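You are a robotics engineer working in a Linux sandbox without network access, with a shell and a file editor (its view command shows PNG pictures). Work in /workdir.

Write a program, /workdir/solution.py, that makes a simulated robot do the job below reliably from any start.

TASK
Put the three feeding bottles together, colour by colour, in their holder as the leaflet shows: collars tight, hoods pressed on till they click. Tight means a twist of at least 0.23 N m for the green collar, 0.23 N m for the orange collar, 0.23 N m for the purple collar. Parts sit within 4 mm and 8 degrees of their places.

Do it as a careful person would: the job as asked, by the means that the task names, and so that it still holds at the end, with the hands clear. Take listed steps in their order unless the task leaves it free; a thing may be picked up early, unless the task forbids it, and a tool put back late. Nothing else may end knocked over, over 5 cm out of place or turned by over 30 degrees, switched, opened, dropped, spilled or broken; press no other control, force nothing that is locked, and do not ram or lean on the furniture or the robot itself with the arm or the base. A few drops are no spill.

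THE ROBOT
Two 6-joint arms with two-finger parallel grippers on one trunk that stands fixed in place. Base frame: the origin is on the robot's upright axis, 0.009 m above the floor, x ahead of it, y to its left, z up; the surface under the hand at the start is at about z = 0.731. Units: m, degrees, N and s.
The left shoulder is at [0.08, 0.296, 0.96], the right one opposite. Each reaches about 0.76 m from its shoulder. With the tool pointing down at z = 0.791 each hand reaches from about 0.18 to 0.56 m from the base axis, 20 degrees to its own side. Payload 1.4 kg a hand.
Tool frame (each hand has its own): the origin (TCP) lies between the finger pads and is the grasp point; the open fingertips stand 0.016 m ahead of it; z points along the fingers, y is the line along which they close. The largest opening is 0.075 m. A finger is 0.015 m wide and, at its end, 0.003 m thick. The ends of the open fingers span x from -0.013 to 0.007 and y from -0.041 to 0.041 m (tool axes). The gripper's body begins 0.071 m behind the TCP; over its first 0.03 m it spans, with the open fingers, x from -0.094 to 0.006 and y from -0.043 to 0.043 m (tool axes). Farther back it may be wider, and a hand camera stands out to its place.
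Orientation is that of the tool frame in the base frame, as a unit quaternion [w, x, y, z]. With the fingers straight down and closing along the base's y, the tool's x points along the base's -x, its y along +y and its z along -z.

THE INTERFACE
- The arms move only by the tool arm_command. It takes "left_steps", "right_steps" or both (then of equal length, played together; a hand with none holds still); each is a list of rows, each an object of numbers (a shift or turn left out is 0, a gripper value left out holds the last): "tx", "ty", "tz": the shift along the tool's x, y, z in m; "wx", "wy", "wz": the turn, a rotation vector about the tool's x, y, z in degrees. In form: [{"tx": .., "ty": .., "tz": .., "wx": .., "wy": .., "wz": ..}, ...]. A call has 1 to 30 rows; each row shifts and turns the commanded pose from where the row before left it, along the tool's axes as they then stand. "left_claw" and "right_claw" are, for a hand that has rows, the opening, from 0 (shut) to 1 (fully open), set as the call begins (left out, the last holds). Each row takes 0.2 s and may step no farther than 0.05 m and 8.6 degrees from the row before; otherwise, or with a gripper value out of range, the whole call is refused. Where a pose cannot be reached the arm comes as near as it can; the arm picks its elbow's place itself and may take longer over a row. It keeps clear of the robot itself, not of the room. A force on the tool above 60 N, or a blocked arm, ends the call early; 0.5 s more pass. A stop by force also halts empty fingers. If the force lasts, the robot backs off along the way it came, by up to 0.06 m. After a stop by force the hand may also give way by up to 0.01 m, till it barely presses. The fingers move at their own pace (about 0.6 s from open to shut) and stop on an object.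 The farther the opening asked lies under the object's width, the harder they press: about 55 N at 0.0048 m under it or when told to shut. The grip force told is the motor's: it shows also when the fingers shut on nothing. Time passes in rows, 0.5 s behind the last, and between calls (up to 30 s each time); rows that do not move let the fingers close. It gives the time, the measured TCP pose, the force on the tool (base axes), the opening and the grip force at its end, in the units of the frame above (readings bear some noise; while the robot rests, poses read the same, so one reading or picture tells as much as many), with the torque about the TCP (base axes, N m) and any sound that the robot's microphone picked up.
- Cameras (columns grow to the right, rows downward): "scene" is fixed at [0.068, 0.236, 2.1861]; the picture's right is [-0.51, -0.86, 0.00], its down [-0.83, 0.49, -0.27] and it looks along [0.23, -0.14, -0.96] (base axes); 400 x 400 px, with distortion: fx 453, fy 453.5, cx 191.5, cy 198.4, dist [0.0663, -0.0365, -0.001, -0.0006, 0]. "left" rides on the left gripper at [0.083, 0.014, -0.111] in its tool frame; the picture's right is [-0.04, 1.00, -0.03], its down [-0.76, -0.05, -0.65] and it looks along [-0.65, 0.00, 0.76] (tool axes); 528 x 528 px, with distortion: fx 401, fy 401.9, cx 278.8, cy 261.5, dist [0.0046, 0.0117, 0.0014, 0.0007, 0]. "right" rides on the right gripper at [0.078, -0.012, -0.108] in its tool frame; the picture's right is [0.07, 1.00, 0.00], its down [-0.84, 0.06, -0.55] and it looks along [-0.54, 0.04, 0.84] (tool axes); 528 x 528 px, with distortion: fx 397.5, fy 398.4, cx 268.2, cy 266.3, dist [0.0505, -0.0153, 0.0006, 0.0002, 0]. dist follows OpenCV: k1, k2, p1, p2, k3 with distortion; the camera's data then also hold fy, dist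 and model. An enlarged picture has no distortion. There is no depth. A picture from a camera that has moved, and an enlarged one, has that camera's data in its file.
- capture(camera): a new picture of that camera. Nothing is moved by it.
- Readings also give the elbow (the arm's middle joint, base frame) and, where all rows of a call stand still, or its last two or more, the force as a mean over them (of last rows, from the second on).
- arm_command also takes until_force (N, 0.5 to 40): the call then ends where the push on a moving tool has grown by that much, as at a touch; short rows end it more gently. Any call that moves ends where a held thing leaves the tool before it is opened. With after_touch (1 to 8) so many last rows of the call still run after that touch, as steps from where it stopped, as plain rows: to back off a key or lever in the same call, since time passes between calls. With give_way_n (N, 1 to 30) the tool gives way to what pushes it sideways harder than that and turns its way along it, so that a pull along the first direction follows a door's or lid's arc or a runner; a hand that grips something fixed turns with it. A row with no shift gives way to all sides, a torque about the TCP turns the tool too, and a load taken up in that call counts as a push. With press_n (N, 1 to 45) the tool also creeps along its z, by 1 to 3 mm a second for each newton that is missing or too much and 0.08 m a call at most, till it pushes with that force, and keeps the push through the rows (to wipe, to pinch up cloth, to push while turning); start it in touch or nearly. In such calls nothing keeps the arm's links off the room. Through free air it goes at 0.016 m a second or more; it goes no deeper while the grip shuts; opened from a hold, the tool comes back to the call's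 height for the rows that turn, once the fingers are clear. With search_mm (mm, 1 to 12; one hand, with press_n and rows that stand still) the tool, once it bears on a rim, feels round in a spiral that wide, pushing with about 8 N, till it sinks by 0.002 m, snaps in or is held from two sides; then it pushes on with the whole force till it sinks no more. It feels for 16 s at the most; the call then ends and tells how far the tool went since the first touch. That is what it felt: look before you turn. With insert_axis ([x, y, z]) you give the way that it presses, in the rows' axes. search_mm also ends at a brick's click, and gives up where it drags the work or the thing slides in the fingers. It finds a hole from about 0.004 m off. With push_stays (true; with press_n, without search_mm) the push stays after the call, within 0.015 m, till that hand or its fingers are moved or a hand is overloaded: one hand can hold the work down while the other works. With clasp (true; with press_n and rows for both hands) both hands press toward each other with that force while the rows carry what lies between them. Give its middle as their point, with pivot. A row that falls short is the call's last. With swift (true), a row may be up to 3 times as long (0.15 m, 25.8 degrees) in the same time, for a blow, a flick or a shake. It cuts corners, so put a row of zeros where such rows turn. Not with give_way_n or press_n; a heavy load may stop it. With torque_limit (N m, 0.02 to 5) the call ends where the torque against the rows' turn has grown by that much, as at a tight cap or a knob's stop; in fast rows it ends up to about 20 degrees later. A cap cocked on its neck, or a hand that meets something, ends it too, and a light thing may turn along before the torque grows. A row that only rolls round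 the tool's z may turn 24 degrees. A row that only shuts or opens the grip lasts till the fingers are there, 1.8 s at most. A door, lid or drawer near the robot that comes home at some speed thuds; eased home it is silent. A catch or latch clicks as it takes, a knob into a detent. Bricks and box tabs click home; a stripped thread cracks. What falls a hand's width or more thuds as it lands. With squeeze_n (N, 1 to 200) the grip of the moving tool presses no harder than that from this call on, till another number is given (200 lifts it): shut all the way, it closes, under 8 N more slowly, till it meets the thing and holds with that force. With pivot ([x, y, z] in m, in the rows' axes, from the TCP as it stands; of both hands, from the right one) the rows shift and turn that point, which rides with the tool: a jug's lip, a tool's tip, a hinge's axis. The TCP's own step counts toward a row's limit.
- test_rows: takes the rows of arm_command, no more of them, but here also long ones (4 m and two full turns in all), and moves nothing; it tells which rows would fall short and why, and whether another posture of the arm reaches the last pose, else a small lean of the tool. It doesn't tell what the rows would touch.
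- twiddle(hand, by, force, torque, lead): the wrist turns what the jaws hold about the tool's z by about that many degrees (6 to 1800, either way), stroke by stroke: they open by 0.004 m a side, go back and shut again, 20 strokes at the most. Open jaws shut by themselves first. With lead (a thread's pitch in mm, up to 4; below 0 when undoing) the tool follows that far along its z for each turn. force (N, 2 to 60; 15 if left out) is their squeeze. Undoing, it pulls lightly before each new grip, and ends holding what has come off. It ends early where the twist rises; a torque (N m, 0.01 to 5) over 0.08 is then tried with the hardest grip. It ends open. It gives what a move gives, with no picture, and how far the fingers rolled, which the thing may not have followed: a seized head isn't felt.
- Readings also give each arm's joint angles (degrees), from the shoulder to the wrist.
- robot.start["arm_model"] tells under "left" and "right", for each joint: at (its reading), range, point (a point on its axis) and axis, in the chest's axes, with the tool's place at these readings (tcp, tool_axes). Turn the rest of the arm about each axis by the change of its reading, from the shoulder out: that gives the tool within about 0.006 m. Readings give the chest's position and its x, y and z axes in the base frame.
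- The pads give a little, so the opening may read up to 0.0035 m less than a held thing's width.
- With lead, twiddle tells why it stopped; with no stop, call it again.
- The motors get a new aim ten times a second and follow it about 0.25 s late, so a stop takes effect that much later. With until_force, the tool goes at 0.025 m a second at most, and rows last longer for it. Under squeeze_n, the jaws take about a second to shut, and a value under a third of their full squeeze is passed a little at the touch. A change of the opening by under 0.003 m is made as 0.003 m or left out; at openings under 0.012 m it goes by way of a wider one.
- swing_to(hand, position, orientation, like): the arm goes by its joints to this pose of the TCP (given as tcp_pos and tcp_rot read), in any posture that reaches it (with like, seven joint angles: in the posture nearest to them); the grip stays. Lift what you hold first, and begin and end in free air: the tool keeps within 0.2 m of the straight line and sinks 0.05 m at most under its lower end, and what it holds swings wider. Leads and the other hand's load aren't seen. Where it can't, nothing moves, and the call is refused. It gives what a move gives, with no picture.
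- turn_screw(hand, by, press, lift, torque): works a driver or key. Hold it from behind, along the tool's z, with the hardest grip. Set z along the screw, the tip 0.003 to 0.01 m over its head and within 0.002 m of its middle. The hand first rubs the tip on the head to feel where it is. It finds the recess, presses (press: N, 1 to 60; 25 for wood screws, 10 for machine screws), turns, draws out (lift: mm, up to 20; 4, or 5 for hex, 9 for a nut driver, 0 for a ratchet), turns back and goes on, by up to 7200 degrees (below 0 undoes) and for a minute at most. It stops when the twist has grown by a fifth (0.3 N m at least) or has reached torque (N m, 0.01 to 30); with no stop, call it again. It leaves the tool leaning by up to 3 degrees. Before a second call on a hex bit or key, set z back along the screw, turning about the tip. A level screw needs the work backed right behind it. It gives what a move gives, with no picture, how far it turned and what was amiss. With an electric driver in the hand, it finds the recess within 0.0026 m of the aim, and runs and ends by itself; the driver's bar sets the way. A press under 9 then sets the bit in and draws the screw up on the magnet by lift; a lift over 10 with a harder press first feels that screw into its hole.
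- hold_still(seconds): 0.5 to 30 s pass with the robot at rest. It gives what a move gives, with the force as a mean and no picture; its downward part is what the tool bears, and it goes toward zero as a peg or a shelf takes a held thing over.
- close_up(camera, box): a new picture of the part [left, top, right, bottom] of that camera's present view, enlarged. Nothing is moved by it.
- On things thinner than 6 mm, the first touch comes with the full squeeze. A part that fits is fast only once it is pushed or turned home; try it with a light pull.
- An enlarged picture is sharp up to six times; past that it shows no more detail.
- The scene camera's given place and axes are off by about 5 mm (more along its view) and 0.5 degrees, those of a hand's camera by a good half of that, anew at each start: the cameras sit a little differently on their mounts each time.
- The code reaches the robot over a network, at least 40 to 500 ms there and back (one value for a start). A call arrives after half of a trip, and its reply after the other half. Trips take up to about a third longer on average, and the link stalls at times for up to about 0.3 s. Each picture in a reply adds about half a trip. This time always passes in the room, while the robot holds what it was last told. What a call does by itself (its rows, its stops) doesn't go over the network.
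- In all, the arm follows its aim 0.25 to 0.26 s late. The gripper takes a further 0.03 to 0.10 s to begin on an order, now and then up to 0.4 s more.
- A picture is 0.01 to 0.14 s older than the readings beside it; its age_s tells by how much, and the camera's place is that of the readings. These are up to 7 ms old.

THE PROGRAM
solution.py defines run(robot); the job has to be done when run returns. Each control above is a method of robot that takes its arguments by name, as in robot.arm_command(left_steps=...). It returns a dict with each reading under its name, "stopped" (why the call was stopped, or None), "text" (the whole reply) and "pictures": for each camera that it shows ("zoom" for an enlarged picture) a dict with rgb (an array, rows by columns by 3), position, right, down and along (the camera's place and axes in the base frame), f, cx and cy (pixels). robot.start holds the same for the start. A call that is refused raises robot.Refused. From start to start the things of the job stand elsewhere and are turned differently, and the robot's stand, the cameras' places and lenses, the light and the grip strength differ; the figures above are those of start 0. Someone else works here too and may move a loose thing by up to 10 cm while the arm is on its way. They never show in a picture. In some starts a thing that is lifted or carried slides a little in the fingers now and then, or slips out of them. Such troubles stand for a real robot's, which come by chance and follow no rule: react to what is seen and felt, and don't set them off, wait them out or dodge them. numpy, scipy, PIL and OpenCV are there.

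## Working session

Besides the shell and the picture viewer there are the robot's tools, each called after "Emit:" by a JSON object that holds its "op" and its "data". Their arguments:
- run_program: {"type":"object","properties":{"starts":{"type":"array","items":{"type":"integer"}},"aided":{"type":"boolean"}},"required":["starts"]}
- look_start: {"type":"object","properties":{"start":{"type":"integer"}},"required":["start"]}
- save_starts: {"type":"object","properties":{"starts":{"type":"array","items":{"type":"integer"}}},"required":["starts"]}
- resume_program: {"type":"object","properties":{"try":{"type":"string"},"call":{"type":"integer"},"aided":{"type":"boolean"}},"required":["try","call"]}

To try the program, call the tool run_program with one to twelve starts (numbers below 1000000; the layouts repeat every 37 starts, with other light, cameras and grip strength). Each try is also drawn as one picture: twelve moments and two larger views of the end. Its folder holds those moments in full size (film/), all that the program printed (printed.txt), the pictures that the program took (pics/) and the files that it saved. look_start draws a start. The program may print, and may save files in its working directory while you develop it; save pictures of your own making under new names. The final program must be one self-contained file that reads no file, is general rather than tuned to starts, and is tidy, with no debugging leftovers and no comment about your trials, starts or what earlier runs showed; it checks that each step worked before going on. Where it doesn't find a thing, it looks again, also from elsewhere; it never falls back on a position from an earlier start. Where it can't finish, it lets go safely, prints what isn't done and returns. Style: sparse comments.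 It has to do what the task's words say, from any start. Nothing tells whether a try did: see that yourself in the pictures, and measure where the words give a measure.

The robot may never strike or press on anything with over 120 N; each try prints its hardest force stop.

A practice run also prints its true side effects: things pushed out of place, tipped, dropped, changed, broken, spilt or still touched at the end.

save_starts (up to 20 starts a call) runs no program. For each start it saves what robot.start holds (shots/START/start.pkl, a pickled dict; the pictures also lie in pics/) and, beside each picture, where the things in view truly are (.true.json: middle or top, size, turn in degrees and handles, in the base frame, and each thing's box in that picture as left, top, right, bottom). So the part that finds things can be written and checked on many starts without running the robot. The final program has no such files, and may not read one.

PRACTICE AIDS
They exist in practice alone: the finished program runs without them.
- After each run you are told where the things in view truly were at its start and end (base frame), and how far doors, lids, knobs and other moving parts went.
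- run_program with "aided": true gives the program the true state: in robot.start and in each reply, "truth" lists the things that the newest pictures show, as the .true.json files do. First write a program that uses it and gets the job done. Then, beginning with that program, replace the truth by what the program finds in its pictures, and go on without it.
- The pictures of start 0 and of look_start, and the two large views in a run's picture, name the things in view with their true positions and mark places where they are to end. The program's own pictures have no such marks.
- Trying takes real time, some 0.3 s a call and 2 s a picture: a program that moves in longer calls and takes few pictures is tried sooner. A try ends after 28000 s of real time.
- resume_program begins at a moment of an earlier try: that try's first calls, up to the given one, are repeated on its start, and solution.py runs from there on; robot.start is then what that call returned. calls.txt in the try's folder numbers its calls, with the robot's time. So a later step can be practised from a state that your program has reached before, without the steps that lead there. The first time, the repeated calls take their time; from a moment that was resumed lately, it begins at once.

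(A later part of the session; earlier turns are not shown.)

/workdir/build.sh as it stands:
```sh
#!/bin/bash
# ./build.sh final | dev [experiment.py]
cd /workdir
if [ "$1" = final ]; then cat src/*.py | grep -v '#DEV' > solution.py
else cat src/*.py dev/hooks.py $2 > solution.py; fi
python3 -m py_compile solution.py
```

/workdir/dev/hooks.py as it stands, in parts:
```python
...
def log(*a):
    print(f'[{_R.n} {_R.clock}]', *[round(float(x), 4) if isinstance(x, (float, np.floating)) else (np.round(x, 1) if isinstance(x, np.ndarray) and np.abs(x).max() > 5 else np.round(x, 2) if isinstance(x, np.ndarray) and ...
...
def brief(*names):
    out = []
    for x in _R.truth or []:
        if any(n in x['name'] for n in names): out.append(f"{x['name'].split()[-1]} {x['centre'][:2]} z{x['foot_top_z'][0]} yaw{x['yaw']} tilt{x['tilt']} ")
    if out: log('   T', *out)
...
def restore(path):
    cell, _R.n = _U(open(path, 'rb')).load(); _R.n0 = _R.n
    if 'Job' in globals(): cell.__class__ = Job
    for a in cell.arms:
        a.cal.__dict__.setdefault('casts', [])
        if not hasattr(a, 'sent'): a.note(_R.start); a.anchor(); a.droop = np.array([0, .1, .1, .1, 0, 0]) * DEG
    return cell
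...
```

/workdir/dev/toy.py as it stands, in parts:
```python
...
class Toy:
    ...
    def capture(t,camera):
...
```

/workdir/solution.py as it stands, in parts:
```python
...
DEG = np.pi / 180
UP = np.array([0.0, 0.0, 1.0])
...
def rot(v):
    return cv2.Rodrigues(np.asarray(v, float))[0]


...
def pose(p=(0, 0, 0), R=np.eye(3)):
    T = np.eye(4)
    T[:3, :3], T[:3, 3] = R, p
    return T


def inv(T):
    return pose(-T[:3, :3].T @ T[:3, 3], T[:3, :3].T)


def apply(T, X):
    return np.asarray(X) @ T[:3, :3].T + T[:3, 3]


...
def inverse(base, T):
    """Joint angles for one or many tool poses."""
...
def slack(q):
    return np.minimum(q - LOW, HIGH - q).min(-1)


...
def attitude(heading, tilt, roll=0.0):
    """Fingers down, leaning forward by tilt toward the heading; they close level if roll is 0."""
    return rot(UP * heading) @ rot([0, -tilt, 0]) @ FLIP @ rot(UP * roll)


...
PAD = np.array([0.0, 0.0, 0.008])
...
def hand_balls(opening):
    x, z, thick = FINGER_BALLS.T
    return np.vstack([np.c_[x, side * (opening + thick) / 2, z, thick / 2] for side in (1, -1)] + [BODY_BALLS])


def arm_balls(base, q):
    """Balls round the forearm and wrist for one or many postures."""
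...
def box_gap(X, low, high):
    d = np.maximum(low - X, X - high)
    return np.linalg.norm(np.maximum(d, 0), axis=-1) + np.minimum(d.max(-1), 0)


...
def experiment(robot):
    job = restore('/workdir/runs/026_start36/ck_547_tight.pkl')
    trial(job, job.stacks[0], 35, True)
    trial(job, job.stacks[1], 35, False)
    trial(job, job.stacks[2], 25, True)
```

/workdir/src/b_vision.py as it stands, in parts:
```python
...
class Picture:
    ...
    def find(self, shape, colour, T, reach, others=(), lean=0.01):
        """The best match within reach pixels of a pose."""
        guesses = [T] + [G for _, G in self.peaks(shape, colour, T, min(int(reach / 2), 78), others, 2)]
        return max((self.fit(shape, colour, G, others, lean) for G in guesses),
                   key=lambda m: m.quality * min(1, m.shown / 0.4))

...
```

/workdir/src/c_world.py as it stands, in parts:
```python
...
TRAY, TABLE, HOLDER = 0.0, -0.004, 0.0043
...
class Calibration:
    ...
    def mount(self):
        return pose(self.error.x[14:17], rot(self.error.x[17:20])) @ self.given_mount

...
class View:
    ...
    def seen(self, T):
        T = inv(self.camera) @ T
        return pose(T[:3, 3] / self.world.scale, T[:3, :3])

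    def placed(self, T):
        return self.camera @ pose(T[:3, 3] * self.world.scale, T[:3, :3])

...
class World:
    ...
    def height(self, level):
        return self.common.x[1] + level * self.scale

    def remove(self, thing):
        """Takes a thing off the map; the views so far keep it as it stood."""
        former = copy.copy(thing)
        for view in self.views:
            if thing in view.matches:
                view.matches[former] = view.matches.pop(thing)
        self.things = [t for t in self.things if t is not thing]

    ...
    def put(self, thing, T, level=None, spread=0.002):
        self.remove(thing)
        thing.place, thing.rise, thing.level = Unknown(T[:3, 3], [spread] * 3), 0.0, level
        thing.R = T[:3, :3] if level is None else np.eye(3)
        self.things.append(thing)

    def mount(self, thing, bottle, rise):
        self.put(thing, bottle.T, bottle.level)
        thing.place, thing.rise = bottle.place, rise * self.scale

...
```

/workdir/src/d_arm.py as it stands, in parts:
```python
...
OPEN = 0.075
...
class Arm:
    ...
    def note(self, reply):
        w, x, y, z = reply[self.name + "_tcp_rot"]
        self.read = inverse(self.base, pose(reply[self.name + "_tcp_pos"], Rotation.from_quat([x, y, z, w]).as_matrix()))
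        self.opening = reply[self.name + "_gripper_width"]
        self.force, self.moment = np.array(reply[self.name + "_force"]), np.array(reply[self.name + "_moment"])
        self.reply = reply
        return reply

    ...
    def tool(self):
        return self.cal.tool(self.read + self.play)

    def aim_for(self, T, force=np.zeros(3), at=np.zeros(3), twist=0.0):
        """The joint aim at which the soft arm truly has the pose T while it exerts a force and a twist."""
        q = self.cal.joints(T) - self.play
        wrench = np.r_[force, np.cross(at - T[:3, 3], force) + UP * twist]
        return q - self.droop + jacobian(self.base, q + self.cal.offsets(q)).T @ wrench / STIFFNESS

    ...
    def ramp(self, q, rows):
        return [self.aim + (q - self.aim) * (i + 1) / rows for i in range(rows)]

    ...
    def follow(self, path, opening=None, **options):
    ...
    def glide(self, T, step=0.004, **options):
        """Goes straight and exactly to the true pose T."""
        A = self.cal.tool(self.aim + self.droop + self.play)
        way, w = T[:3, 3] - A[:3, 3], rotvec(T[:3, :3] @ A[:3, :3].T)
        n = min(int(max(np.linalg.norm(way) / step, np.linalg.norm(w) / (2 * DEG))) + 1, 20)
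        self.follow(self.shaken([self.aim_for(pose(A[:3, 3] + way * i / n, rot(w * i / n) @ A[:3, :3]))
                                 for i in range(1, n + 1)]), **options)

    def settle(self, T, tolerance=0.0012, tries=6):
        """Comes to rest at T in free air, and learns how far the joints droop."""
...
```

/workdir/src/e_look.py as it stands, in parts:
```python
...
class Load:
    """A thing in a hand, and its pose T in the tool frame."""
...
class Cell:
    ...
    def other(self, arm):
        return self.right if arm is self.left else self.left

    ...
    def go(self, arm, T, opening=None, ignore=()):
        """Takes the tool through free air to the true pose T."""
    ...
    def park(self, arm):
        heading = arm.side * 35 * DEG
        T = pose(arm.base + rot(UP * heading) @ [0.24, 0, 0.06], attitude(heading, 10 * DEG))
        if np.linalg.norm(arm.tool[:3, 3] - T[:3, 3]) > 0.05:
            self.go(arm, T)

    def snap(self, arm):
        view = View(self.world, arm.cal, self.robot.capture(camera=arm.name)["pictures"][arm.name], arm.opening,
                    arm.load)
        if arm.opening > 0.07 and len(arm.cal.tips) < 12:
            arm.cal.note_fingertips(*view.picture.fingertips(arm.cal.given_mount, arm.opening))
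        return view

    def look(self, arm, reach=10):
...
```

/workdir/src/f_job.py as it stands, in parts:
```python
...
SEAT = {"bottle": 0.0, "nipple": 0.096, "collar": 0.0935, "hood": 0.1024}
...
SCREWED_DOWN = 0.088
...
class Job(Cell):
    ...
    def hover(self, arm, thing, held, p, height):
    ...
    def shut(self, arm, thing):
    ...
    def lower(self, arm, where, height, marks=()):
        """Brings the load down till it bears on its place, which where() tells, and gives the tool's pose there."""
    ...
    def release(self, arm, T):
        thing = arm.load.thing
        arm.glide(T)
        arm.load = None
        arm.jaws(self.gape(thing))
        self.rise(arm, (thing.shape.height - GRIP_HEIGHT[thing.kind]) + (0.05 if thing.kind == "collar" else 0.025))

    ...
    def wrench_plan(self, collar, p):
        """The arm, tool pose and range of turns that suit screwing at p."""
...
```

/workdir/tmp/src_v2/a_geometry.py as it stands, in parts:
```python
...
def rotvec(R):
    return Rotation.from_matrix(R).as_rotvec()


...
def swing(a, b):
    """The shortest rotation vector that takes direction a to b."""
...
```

```bash
cd /workdir; ./L 027_start36 | grep -v "settle\|view" | cut -c1-200
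```

```text
[547 0] wrench left 10 60 -60 0.4206
[547 0] hover left green collar [0.429 0.099 0.842] 0.3048 [-27.7 37.3 81.2 53.5 3.6 18.4]
[551 1347.0] T holder [0.423, 0.02] z0.741 yaw-93.0 tilt0 bottle [0.427, 0.103] z0.75 yaw-42.0 tilt0 collar [0.427, 0.103] z0.843 yaw-16.0 tilt0 
[551 1347.0] start 45 1.0 0.4183
[554 1359.5] shut 0.0514 gap 0.002 F [0.9 0.3 0.] M [0.02 0. -0.01] open 51.0 59.1
[555 1363.6] leaned err [-3.1 3.5 -8.1] [-0.8 2.1 -0.2] gap 0.091 F [-1.3 3.6 31.6] M [-0.62 -0.09 -0.04] open 51.0 59.3
[556 1365.2] turn 42 f35 l7.0 tw 0.15 real lean 6.5 err [-3. 3.4 -7.7] [-0.6 1.6 1.9] gap 0.091 F [-1.7 2. 31.7] M [-0.48 -0.15 0.15] open 51.0 59.3
[557 1366.8] turn 39 f35 l7.5 tw 0.27 real lean 6.9 err [-2.8 3.4 -7.8] [-0.7 1.4 3.] gap 0.090 F [-1.4 1.4 32.3] M [-0.46 -0.14 0.28] open 51.0 59.1
[558 1368.4] turn 36 f35 l8.0 tw 0.31 real lean 7.4 err [-2.8 3.5 -7.9] [-0.7 1.4 3.1] gap 0.090 F [-1.3 2.2 31.2] M [-0.47 -0.14 0.31] open 51.0 59.1
[559 1370.0] turn 33 f35 l8.5 tw 0.26 real lean 7.8 err [-2.5 3.6 -7.7] [-0.7 1.3 3.] gap 0.090 F [-0.7 1.5 30.4] M [-0.4 -0.08 0.27] open 51.0 59.1
[560 1371.5] turn 30 f35 l9.0 tw 0.22 real lean 8.3 err [-2.3 3.1 -7.7] [-0.8 1.4 2.5] gap 0.090 F [-1.5 1.2 31.3] M [-0.44 0.05 0.25] open 51.0 59.6
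[561 1373.1] turn 27 f35 l9.5 tw 0.23 real lean 8.7 err [-2.7 2.6 -7.9] [-0.8 1.1 2.7] gap 0.090 F [-1.6 2.3 31.3] M [-0.3 -0.05 0.24] open 51.0 59.2
[562 1374.7] turn 24 f35 l10.0 tw 0.28 real lean 9.5 err [-2.7 2. -7.9] [-0.6 1.1 2.7] gap 0.090 F [-1.3 1.2 30.3] M [-0.27 -0.2 0.26] open 51.0 58.8
[563 1376.3] turn 21 f35 l10.5 tw 0.24 real lean 9.8 err [-2.8 1.7 -7.7] [-0.7 1.1 2.6] gap 0.090 F [-0.8 0.1 32.5] M [-0.2 -0.17 0.23] open 51.0 58.7
[564 1377.9] turn 18 f35 l11.0 tw 0.37 real lean 10.2 err [-2.8 1.6 -7.9] [-0.8 0.9 3.6] gap 0.090 F [-1.8 2.4 31.] M [-0.24 -0.13 0.36] open 51.0 59.1
[565 1379.4] turn 15 f35 l11.5 tw 0.39 real lean 10.6 err [-3.2 1.9 -8.] [-0.9 0.8 3.3] gap 0.090 F [-2. 1.6 32.3] M [-0.26 -0.08 0.39] open 51.0 58.4
[566 1381.0] turn 12 f35 l12.0 tw 0.40 real lean 11.1 err [-2.5 2.1 -7.8] [-0.9 1.1 3.7] gap 0.091 F [-2.7 2.8 31.3] M [-0.31 -0.13 0.4] open 51.0 58.8
[567 1382.6] turn 9 f35 l12.5 tw 0.48 real lean 11.4 err [-2.3 2. -7.8] [-1.1 1. 4.7] gap 0.092 F [-1.8 2.3 31.] M [-0.27 -0.13 0.48] open 51.0 59.1
[568 1384.2] turn 6 f35 l13.0 tw 0.57 real lean 11.5 err [-1.9 2.5 -7.9] [-1.5 1. 5.5] gap 0.092 F [-1.9 1.3 31.8] M [-0.28 -0.08 0.58] open 51.0 58.8
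[569 1384.2] T holder [0.423, 0.02] z0.741 yaw-93.0 tilt0 bottle [0.428, 0.095] z0.748 yaw-74.0 tilt11 collar [0.429, 0.085] z0.839 yaw-49.0 tilt11 
[574 1394.0] T holder [0.423, 0.02] z0.741 yaw-93.0 tilt0 bottle [0.428, 0.103] z0.75 yaw-76.0 tilt0 collar [0.428, 0.103] z0.843 yaw-52.0 tilt0 
[575 1398.3] wrench left 10 60 -60 0.4618
[575 1398.3] hover left orange collar [0.425 0.017 0.842] 0.798 [-38.3 47.3 63.7 61.6 -4.7 -29.6]
[579 1406.3] T holder [0.423, 0.02] z0.741 yaw-93.0 tilt0 bottle [0.423, 0.02] z0.75 yaw-60.0 tilt0 collar [0.423, 0.02] z0.843 yaw36.0 tilt0 
[579 1406.3] start -20 1.0 0.2661
[582 1417.6] shut 0.0514 gap 0.000 F [-0.1 1.1 -0.3] M [-0.01 0.04 -0.01] open 51.0 58.8
[583 1421.9] leaned err [-2.9 0.1 -8.6] [2.4 -0. -0.1] gap 0.109 F [1. -1.7 31.9] M [0.54 0.07 0.06] open 51.0 59.0
[584 1423.5] turn -23 f35 l7.0 tw 0.17 real lean 5.1 err [-2.4 0.4 -8.6] [2. 0.5 1.3] gap 0.110 F [-0.4 -1.8 31.8] M [0.36 0.02 0.17] open 51.0 58.6
[585 1425.1] turn -26 f35 l7.5 tw 0.22 real lean 5.7 err [-3.1 0.4 -8.5] [1.9 0.4 1.6] gap 0.110 F [1.3 -1.5 32.6] M [0.33 0.02 0.22] open 51.0 59.0
[586 1426.7] turn -29 f35 l8.0 tw 0.25 real lean 6.3 err [-2.5 0.6 -8.6] [1.8 0.7 1.9] gap 0.111 F [0.2 -1.6 32.3] M [0.34 0.02 0.25] open 51.0 58.7
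[587 1428.3] turn -32 f35 l8.5 tw 0.24 real lean 6.6 err [-2.5 -0.1 -8.6] [2. 0.7 1.8] gap 0.113 F [1.4 -2.5 32.1] M [0.33 -0.04 0.25] open 51.0 59.4
[588 1429.8] turn -35 f35 l9.0 tw 0.19 real lean 7.2 err [-2.6 -0.2 -8.7] [1.9 0.5 1.6] gap 0.113 F [0.8 -1.1 32.6] M [0.3 -0.06 0.2] open 51.0 59.3
[589 1431.4] turn -38 f35 l9.5 tw 0.23 real lean 7.6 err [-2.8 -0.3 -8.7] [1.9 0.6 1.7] gap 0.114 F [-0.5 -1.6 32.3] M [0.27 -0.06 0.24] open 51.0 59.0
[590 1433.0] turn -41 f35 l10.0 tw 0.33 real lean 8.1 err [-2.7 -0. -8.6] [2. 0.8 2.] gap 0.115 F [1.2 -2. 32.4] M [0.29 -0.04 0.34] open 51.0 58.7
[591 1434.5] turn -44 f35 l10.5 tw 0.34 real lean 8.5 err [-3.2 0. -8.8] [2. 0.8 2.2] gap 0.116 F [0.4 -1.9 30.9] M [0.28 0.05 0.34] open 51.0 58.3
[592 1436.1] turn -47 f35 l11.0 tw 0.25 real lean 9.1 err [-3.2 0.2 -8.7] [2. 1.1 2.1] gap 0.117 F [0.9 -1.7 32.6] M [0.2 0.07 0.24] open 51.0 58.9
[593 1437.8] turn -50 f35 l11.5 tw 0.17 real lean 9.7 err [-3.7 0.4 -8.9] [1.9 1. 1.6] gap 0.117 F [0.6 -1.3 30.7] M [0.1 0.06 0.17] open 51.0 58.5
[594 1439.4] turn -53 f35 l12.0 tw 0.18 real lean 10.1 err [-3.9 0.5 -8.8] [2. 1.1 1.7] gap 0.118 F [0.5 -2.8 32.8] M [0.13 0.06 0.18] open 51.0 59.2
[595 1441.0] turn -56 f35 l12.5 tw 0.17 real lean 10.4 err [-4.2 0.3 -8.5] [2.2 1.2 1.5] gap 0.119 F [0. -1.9 32.3] M [0.07 0.03 0.17] open 51.0 58.8
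[596 1442.6] turn -59 f35 l13.0 tw 0.24 real lean 10.9 err [-4.6 0. -9.2] [2.2 1.2 1.9] gap 0.120 F [2. -2.1 31.9] M [0.05 0. 0.25] open 51.0 59.1
[597 1442.6] T holder [0.423, 0.02] z0.741 yaw-93.0 tilt0 bottle [0.423, 0.026] z0.748 yaw-96.0 tilt9 collar [0.423, 0.035] z0.841 yaw-1.0 tilt9 
[602 1452.3] T holder [0.423, 0.02] z0.741 yaw-93.0 tilt0 bottle [0.423, 0.019] z0.75 yaw-95.0 tilt0 collar [0.423, 0.019] z0.843 yaw0.0 tilt0 
[603 1456.7] wrench right 10 60 -60 0.4288
[603 1456.7] hover right purple collar [0.42 -0.068 0.842] 0.36 [32.8 37.6 80.2 52.2 -4.3 -26.9]
[609 1471.0] T holder [0.423, 0.02] z0.741 yaw-93.0 tilt0 bottle [0.419, -0.064] z0.75 yaw115.0 tilt0 collar [0.419, -0.064] z0.843 yaw160.0 tilt0 
[609 1471.0] start -15 0.9998 0.2382
[612 1482.5] shut 0.0514 gap 0.001 F [1. 1.3 0.2] M [-0.03 -0.02 0.] open 50.7 58.9
[613 1486.7] leaned err [-0.04 -0.65 -3.26] [1.5 0.9 0.5] gap 0.070 F [-1.2 -2.5 22.1] M [0.31 -0.04 0.02] open 50.7 59.2
[614 1488.3] turn -18 f25 l7.0 tw 0.09 real lean 6.1 err [-0.76 0.53 -2.97] [1. 1.1 1.1] gap 0.070 F [-1.5 -1.5 22.2] M [0.29 0.02 0.1] open 50.7 59.1
[615 1489.8] turn -21 f25 l7.5 tw 0.19 real lean 6.6 err [-0.81 0.12 -2.97] [1.1 1.1 1.6] gap 0.070 F [-1.4 -1.5 24.1] M [0.33 0. 0.2] open 50.7 59.0
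[616 1491.4] turn -24 f25 l8.0 tw 0.19 real lean 7.1 err [-0.64 0.01 -2.95] [1.1 1.1 1.7] gap 0.069 F [-1.1 -2.3 21.9] M [0.25 0.03 0.19] open 50.7 59.0
[617 1493.0] turn -27 f25 l8.5 tw 0.18 real lean 7.6 err [-1.06 0.29 -2.74] [1.1 1. 1.5] gap 0.069 F [-1.7 -1.2 22.] M [0.24 -0.02 0.19] open 50.7 58.8
[618 1494.6] turn -30 f25 l9.0 tw 0.25 real lean 8.0 err [-0.81 0.37 -2.9] [1.1 1.2 1.9] gap 0.069 F [-1.8 -2. 21.2] M [0.28 -0.01 0.26] open 50.7 59.3
[619 1496.2] turn -33 f25 l9.5 tw 0.26 real lean 8.7 err [-0.65 0.54 -2.67] [1. 1.2 2.] gap 0.069 F [0.1 -1.2 23.8] M [0.34 0. 0.27] open 50.7 59.6
[620 1497.8] turn -36 f25 l10.0 tw 0.21 real lean 9.1 err [-0.97 0.61 -3.02] [1. 1. 1.6] gap 0.069 F [-2.4 -2.1 22.] M [0.2 -0.05 0.23] open 50.7 59.2
[621 1499.3] turn -39 f25 l10.5 tw 0.21 real lean 9.5 err [-0.91 0.49 -2.96] [1.1 1. 1.3] gap 0.069 F [-1.6 -1.7 23.] M [0.18 0.09 0.2] open 50.7 58.7
[622 1501.0] turn -42 f25 l11.0 tw 0.16 real lean 9.9 err [-0.37 0.57 -2.99] [1.2 1.2 1.3] gap 0.069 F [-1.1 -1.2 22.4] M [0.13 0.11 0.15] open 50.7 58.5
[623 1502.6] turn -45 f25 l11.5 tw 0.17 real lean 10.6 err [-0.61 1.33 -2.92] [1. 1.2 1.4] gap 0.069 F [0.1 -1.1 23.2] M [0.1 0.08 0.16] open 50.7 58.8
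[624 1504.2] turn -48 f25 l12.0 tw 0.23 real lean 10.8 err [-0.58 0.6 -3.02] [1.3 1.3 1.6] gap 0.069 F [-1.8 -2.4 22.1] M [0.13 0.04 0.23] open 50.7 58.1
[625 1505.8] turn -51 f25 l12.5 tw 0.33 real lean 11.3 err [-0.45 0.57 -2.93] [1.4 1.5 2.1] gap 0.069 F [-2.2 -2. 21.9] M [0.13 0.04 0.33] open 50.7 58.6
[626 1507.3] turn -54 f25 l13.0 tw 0.46 real lean 12.0 err [-1.01 1.03 -2.93] [1.1 1.3 2.7] gap 0.069 F [-2.2 -2.3 22.] M [0.22 0.08 0.46] open 50.7 58.7
[627 1507.3] T holder [0.423, 0.02] z0.741 yaw-93.0 tilt0 bottle [0.419, -0.055] z0.748 yaw79.0 tilt12 collar [0.42, -0.045] z0.839 yaw124.0 tilt12 
[632 1517.0] T holder [0.423, 0.02] z0.741 yaw-93.0 tilt0 bottle [0.418, -0.063] z0.75 yaw79.0 tilt0 collar [0.418, -0.063] z0.843 yaw124.0 tilt0 
[633 1521.5] cpu 3.2136
```

```bash
cd /workdir; cat dev/lib.py | head -40; cat > dev/meet.py <<'EOF'
import sys; sys.path.insert(0,'/workdir')
from solution import *
import solution as S
from scipy.optimize import differential_evolution
bL,bR=np.array([.08,.296,.96]),np.array([.08,-.296,.96])
st=pickle.load(open('/workdir/shots/36/start.pkl','rb')); pts=st['arm_model']['left']['point']; bL=np.r_[pts[0][:2],pts[1][2]]+st['chest position']; bR=bL*[1,-1,1]; print(bL)
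def grip(h,tilt): return inv(pose(UP*h,attitude(0,tilt*DEG))@pose(-PAD))
def balls(base,T,op):
    own=hand_balls(op); return np.vstack([np.c_[apply(T,own[:,:3]),own[:,3]],arm_balls(base,inverse(base,T))])
def conf(x,tA):
    px,py,pz,th,ph,al,be,tB=x
    R=rot(UP*ph*DEG)@rot([0,th*DEG,0])@rot(-UP*ph*DEG)
    B0=pose([px,py,pz],R)
    A=[B0@pose(R=rot(UP*(al+d)*DEG))@inv(grip(.0985,tA)) for d in(-25,0,25)]
    B=B0@pose(R=rot(UP*be*DEG))@inv(grip(.022,tB))
    return A,[B,B@pose([0,0,-.06])]
def rate(x,tA):
    A,B=conf(x,tA)
    sl=min(slack(inverse(bR,np.array(A))).min(),slack(inverse(bL,np.array(B))).min())/DEG
    a=np.vstack([balls(bR,T,.05) for T in A]); b=np.vstack([balls(bL,T,.075) for T in B])
    gap=(np.linalg.norm(a[:,None,:3]-b[None,:,:3],axis=2)-a[:,None,3]-b[None,:,3]).min()
    al=np.vstack([a,b]); low=(al[:,2]-al[:,3]).min()-.74; far=(al[:,0]+al[:,3]).max()
    beam=(box_gap(al[:,:3],[-0.2,-0.52,0.83],[0.15,0.52,0.9])-al[:,3]).min()
    return sl,gap,low,far,beam
if __name__=='__main__':
  for thmax,lowmin in((0,.03),(30,.03),(30,.16),(60,.16),(100,.16)):
    def f(x):
        sl,gap,low,far,beam=rate(x,15)
        return -min(sl,30)+2000*(max(0,.03-gap)+max(0,lowmin-low)+max(0,far-.5)+max(0,.03-beam))+10*x[2]
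    r=differential_evolution(f,[(.2,.5),(-.25,.25),(.8,1.2),(0,thmax+.01),(-180,180),(-180,180),(-180,180),(70,180)],maxiter=60,popsize=12,seed=1,polish=False)
    A,B=conf(r.x,15)
    print(thmax,lowmin,r.x.round(2),np.round(rate(r.x,15),3),(inverse(bR,A[1])/DEG).round(),(inverse(bL,B[0])/DEG).round())
EOF
python3 dev/meet.py
```

```text
import sys,glob,pickle,numpy as np
src=''.join(open(f).read() for f in sorted(glob.glob('/workdir/src/*.py')))
exec(src,globals())
np.set_printoptions(precision=3, suppress=True, linewidth=220)
def log(*a): print(*a)
def show(v): pass
class U(pickle.Unpickler):
    def persistent_load(s,i): return None if i=='robot' else globals()[i[6:]] if i[0]=='c' else SHAPES[i[6:]]
def load_ck(p): return U(open(p,'rb')).load()[0]
def tcp_of(r,h):
    w,x,y,z=r[h+'_tcp_rot']; return pose(r[h+'_tcp_pos'],Rotation.from_quat([x,y,z,w]).as_matrix())
from PIL import Image
def captures(d):
    """(call number, hand, pic, opening, truth)"""
    start,n0,calls=pickle.load(open(f'/workdir/runs/{d}/calls.pkl','rb'))
    fs=sorted(f for f in glob.glob(f'/workdir/runs/{d}/pics/*.png') if not f.split('/')[-1].startswith('000'))
    fs=sorted(fs,key=lambda f:int(f.split('/')[-1].split('_')[0]))
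    caps=[]; op={h:start.get(h+'_gripper_width',0.075) for h in('left','right')}
    for i,(name,k,r) in enumerate(calls):
        if isinstance(r,dict):
            for h in op: op[h]=r.get(h+'_gripper_width',op[h])
            if name in('capture','close_up'): caps.append((n0+i+1,k['camera'],list(r['pictures'].values())[0],op.get(k['camera']),r.get('truth')))
    for c,f in zip(caps,fs[len(fs)-len(caps):]): c[2]['rgb']=np.array(Image.open(f).convert('RGB')); c[2]['file']=f
    return start,caps
class Fake:
    def __init__(s,start): s.start=start
def draw(img,picture,m,col=None):
    if len(m.X)==0: return
    px=picture.project(apply(m.T,m.X))*2+0.5
    for p,g in zip(px,m.good): cv2.circle(img,tuple(np.int32(p*8)),8,col or ((0,255,0) if g else (255,0,0)),-1,cv2.LINE_AA,3)
def big(pic): return cv2.resize(np.uint8(pic['rgb'] if isinstance(pic,dict) else pic),None,fx=2,fy=2,interpolation=cv2.INTER_CUBIC)
[0.06 0.3  0.96]
0 0.03 [  0.36  -0.25   0.86   0.01 117.42  10.03 -99.77  87.94] [26.525  0.03   0.03   0.462  0.132] [ 10.   3. 104.  58.   0.   0.] [-49.  57.  89. -52. -51.  -3.]
30 0.03 [  0.4   -0.15   0.8   28.64 -99.43  12.6  -81.61  89.48] [38.441  0.032  0.032  0.474  0.101] [  3.   8. 122.  27.  29.  -1.] [-47.  44. 103. -25. -28. -26.]
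30 0.16 [  0.27   0.     0.92  29.99 -92.16  52.83 -99.15  88.18] [31.569  0.031  0.16   0.39   0.082] [ 39. -14. 117.  40.  24.   4.] [-39.  -0. 127.  15. -48. -39.]
60 0.16 [  0.34  -0.13   0.89  42.2  -95.94   7.26 -99.96  89.1 ] [35.498  0.032  0.161  0.451  0.092] [ -4.  -8. 124.  42.  43.  -3.] [-49.  36.  79.  31. -35. -37.]
100 0.16 [  0.39  -0.02   0.89  44.27 -95.94  12.68 -95.36  90.25] [41.152  0.033  0.16   0.492  0.127] [ 15.   3. 118.  21.  36. -22.] [-36.  26.  93.  32. -38. -50.]
```

```bash
cd /workdir; cat > dev/meet2.py <<'EOF'
from meet import *
for x in ([.33,0,.92,40,-90,20,-95,100],[.33,-.03,.92,40,-90,20,-95,100],[.33,-.03,.92,45,-90,15,-90,105],[.33,-.03,.92,35,-90,20,-90,100]):
  for tA in (0,10,25,40):
    A,B=conf(x,tA); print(x,tA,np.round(rate(x,tA),3),(inverse(bR,A[1])/DEG).round(),(inverse(bL,B[0])/DEG).round())
EOF
cd dev; python3 meet2.py
```

```text
[0.06 0.3  0.96]
[0.33, 0, 0.92, 40, -90, 20, -95, 100] 0 [29.933  0.04   0.154  0.472  0.142] [ 24.  10.  97.  55.  36. -10.] [-33.   9. 118.  14. -50. -40.]
[0.33, 0, 0.92, 40, -90, 20, -95, 100] 10 [29.933  0.043  0.154  0.443  0.136] [ 24.  -0. 109.  40.  34. -17.] [-33.   9. 118.  14. -50. -40.]
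[0.33, 0, 0.92, 40, -90, 20, -95, 100] 25 [29.933  0.043  0.154  0.443  0.099] [ 26. -13. 127.  19.  27. -27.] [-33.   9. 118.  14. -50. -40.]
[0.33, 0, 0.92, 40, -90, 20, -95, 100] 40 [13.861  0.042  0.154  0.443  0.068] [ 30. -23. 142.  -2.  16. -34.] [-33.   9. 118.  14. -50. -40.]
[0.33, -0.03, 0.92, 40, -90, 20, -95, 100] 0 [27.447  0.04   0.154  0.475  0.142] [19.  8. 98. 59. 37. -4.] [-37.  13. 115.  10. -48. -35.]
[0.33, -0.03, 0.92, 40, -90, 20, -95, 100] 10 [32.443  0.043  0.154  0.44   0.136] [ 19.  -2. 110.  44.  36. -11.] [-37.  13. 115.  10. -48. -35.]
[0.33, -0.03, 0.92, 40, -90, 20, -95, 100] 25 [31.     0.043  0.154  0.439  0.099] [ 20. -15. 128.  22.  31. -22.] [-37.  13. 115.  10. -48. -35.]
[0.33, -0.03, 0.92, 40, -90, 20, -95, 100] 40 [12.919  0.042  0.154  0.439  0.068] [ 23. -26. 144.   2.  22. -31.] [-37.  13. 115.  10. -48. -35.]
[0.33, -0.03, 0.92, 45, -90, 15, -90, 105] 0 [31.045  0.047  0.153  0.475  0.137] [ 15.   8. 103.  55.  43.  -6.] [-39.  10. 120.   3. -42. -32.]
[0.33, -0.03, 0.92, 45, -90, 15, -90, 105] 10 [37.331  0.047  0.153  0.441  0.123] [ 15.  -2. 115.  39.  41. -15.] [-39.  10. 120.   3. -42. -32.]
[0.33, -0.03, 0.92, 45, -90, 15, -90, 105] 25 [25.95   0.046  0.153  0.413  0.086] [ 16. -16. 132.  17.  35. -27.] [-39.  10. 120.   3. -42. -32.]
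[0.33, -0.03, 0.92, 45, -90, 15, -90, 105] 40 [8.03  0.047 0.153 0.413 0.056] [ 20. -27. 147.  -2.  24. -37.] [-39.  10. 120.   3. -42. -32.]
[0.33, -0.03, 0.92, 35, -90, 20, -90, 100] 0 [23.585  0.041  0.142  0.474  0.136] [22. 10. 93. 62. 32. -6.] [-37.   9. 125.  -5. -46. -29.]
[0.33, -0.03, 0.92, 35, -90, 20, -90, 100] 10 [32.482  0.043  0.142  0.439  0.136] [ 22.  -0. 106.  48.  30. -12.] [-37.   9. 125.  -5. -46. -29.]
[0.33, -0.03, 0.92, 35, -90, 20, -90, 100] 25 [32.482  0.042  0.142  0.411  0.111] [ 23. -14. 123.  28.  25. -21.] [-37.   9. 125.  -5. -46. -29.]
[0.33, -0.03, 0.92, 35, -90, 20, -90, 100] 40 [18.112  0.042  0.142  0.411  0.077] [ 27. -25. 139.   8.  16. -29.] [-37.   9. 125.  -5. -46. -29.]
```

```bash
cd /workdir; cat > tmp/x.py <<'EOF'


def trial(self, stack, top):
    world, (ring, bottle, nipple, collar) = self.world, stack[:4]
    s = world.scale
    rise = UP * SCREWED_DOWN * s
    arm, tilt, first, last = self.wrench_plan(collar, bottle.p + rise)
    helper = self.other(arm)
    held = self.grip("collar", tilt)
    R = self.hover(arm, collar, held, bottle.p + rise, 0.065)
    self.look(arm)
    names = (str(collar), collar.colour + ' feed', 'holder')
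    brief(*names)
    T = pose(bottle.p + rise, R) @ inv(held)
    arm.glide(pose(UP * 0.02) @ T, 0.006)
    arm.settle(T, 0.002)
    self.shut(arm, collar)
    for t in stack[1:]:
        world.remove(t)
    arm.load = Load(bottle, held @ pose(-rise))
    self.rise(arm, 0.05)
    S = pose([0.34, arm.side * 0.03, world.height(TABLE) + 0.19], rot([-arm.side * 38 * DEG, 0, 0]))
    def at(turn):
        return S @ pose(R=rot(UP * (turn - arm.side * 20) * DEG)) @ inv(arm.load.T)
    def B(back):
        return S @ pose(UP * 0.022, attitude(arm.side * 90 * DEG, 100 * DEG)) @ pose(-PAD - UP * back)
    self.go(arm, at(25))
    arm.settle(at(25), 0.002)
    def rel():
        return rotvec(arm.tool[:3, :3] @ at(25)[:3, :3].T) @ S[:3, 2] / DEG, rotvec(helper.tool[:3, :3] @ B(0)[:3, :3].T) @ S[:3, 2] / DEG
    def step(x):
        q = arm.aim_for(at(x))
        helper.note(arm.follow(arm.ramp(q, 2) + [q] * 2))
        a, b = rel()
        log('x', x, 'MA %.2f MB %.2f rotA %.1f rotB %.1f rel %.1f' % (arm.moment @ S[:3, 2], helper.moment @ S[:3, 2], a, b, a - b), arm.force, helper.force)
    for x in (22, 19, 16, 13):
        step(x)
    arm.glide(at(25))
    self.go(helper, B(0.07), OPEN)
    helper.glide(B(0.05))
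    view = self.snap(helper); brief(*names); log('A says', apply(arm.tool @ arm.load.T, UP * 0.05 * s))
    want = arm.tool @ arm.load.T
    m = view.picture.find(bottle.shape, bottle.colour, view.seen(want), 40, [(collar.shape, view.seen(want @ pose(rise)))], 0.05)
    log('B sees', m.quality, m.shown, (inv(want) @ view.placed(m.T))[:3, 3] * 1000, swing(want[:3, 2], view.placed(m.T)[:3, 2]) / DEG)
    helper.glide(B(0), 0.006)
    helper.settle(B(0), 0.002)
    self.snap(helper)
    arm.note(helper.follow([helper.aim] * 2, 0, squeeze_n=200))
    st(helper, 'B shut', B(0)); st(arm, 'A', at(25))
    x = 25
    for goal in top:
        self.snap(helper); brief(*names)
        for i in range(25):
            x -= 1.5
            step(x)
            if arm.moment @ S[:3, 2] > goal:
                break
        self.snap(helper); brief(*names)
        for i in range(25):
            x += 2
            step(x)
            if arm.moment @ S[:3, 2] < 0.03:
                break
    self.snap(arm); self.robot.capture(camera='scene')
    arm.note(helper.follow([helper.aim] * 2, OPEN, squeeze_n=200))
    helper.glide(B(0.07), 0.012)
    self.park(helper)
    st(arm, 'A', at(x))
    T = self.lower(arm, lambda: ring.p, 0.034, [t for st_ in self.stacks for t in st_ if t in world.things])
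    world.put(bottle, ring.T, HOLDER); world.mount(nipple, bottle, SEAT['nipple']); world.mount(collar, bottle, SCREWED_DOWN)
    arm.load.thing = collar
    self.release(arm, T)
    self.look(arm); brief(*names)


def experiment(robot):
    job = restore('/workdir/runs/026_start36/ck_547_tight.pkl')
    trial(job, job.stacks[0], (0.2, 0.3, 0.4, 0.5, 0.7))
    trial(job, job.stacks[2], (0.5, 0.9, 1.4))
EOF
./build.sh dev tmp/x.py
```

```text
(no output)
```

Emit:
{"op": "resume_program", "data": {"try": "026_start36", "call": 547, "aided": true}}

```text
start 36: the program ran to its end; ended at 1684 s after 169 calls; force stops 0; side effects: feed collar purple is still touched; picture: runs/028_start36/film.png
truly, at the start (base frame, m): bottle holder middle [0.423, 0.018, 0.757], turned -92.0 degrees; green feeding bottle middle [0.463, 0.273, 0.799], turned -126.0 degrees; silicone nipple middle [0.258, 0.354, 0.768], turned -79.0 degrees; orange feeding bottle middle [0.401, 0.432, 0.799], turned 132.0 degrees; silicone nipple middle [0.27, 0.295, 0.768], turned -164.0 degrees; purple feeding bottle middle [0.379, 0.333, 0.799], turned -60.0 degrees; silicone nipple middle [0.28, 0.239, 0.768], turned -17.0 degrees; green collar middle [0.383, -0.218, 0.756], turned 29.0 degrees; green hood middle [0.514, -0.339, 0.77], turned 18.0 degrees; orange collar middle [0.408, -0.285, 0.756], turned -5.0 degrees; orange hood middle [0.507, -0.273, 0.77], turned 52.0 degrees; purple collar middle [0.42, -0.38, 0.756], turned 133.0 degrees; purple hood middle [0.518, -0.195, 0.77], turned -178.0 degrees; bottle tray middle [0.337, 0.321, 0.748], turned -77.0 degrees; collar tray middle [0.461, -0.285, 0.748], turned -79.0 degrees; bottle set leaflet middle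 [0.691, 0.114, 0.874], turned -78.0 degrees
truly, at the end (base frame, m): bottle holder middle [0.423, 0.02, 0.757], turned -93.0 degrees; green feeding bottle middle [0.428, 0.102, 0.803], turned -63.0 degrees; silicone nipple middle [0.428, 0.101, 0.874], turned -75.0 degrees; orange feeding bottle middle [0.423, 0.02, 0.803], turned -60.0 degrees; silicone nipple middle [0.423, 0.021, 0.874], turned 98.0 degrees; purple feeding bottle middle [0.416, -0.065, 0.831], turned 137.0 degrees; silicone nipple middle [0.417, -0.065, 0.902], turned -169.0 degrees; green collar middle [0.428, 0.102, 0.854], turned -36.0 degrees; green hood middle [0.514, -0.339, 0.77], turned 18.0 degrees; orange collar middle [0.423, 0.02, 0.854], turned 36.0 degrees; orange hood middle [0.507, -0.273, 0.77], turned 52.0 degrees; purple collar middle [0.417, -0.065, 0.882], turned -179.0 degrees; purple hood middle [0.518, -0.195, 0.77], turned -178.0 degrees; collar tray middle [0.461, -0.285, 0.748], turned -79.0 degrees; bottle tray middle [0.337, 0.321, 0.748], turned -77.0 degrees; bottle set leaflet middle [0.691, 0.114, 0.874], turned -78.0 degrees
CRASH
```

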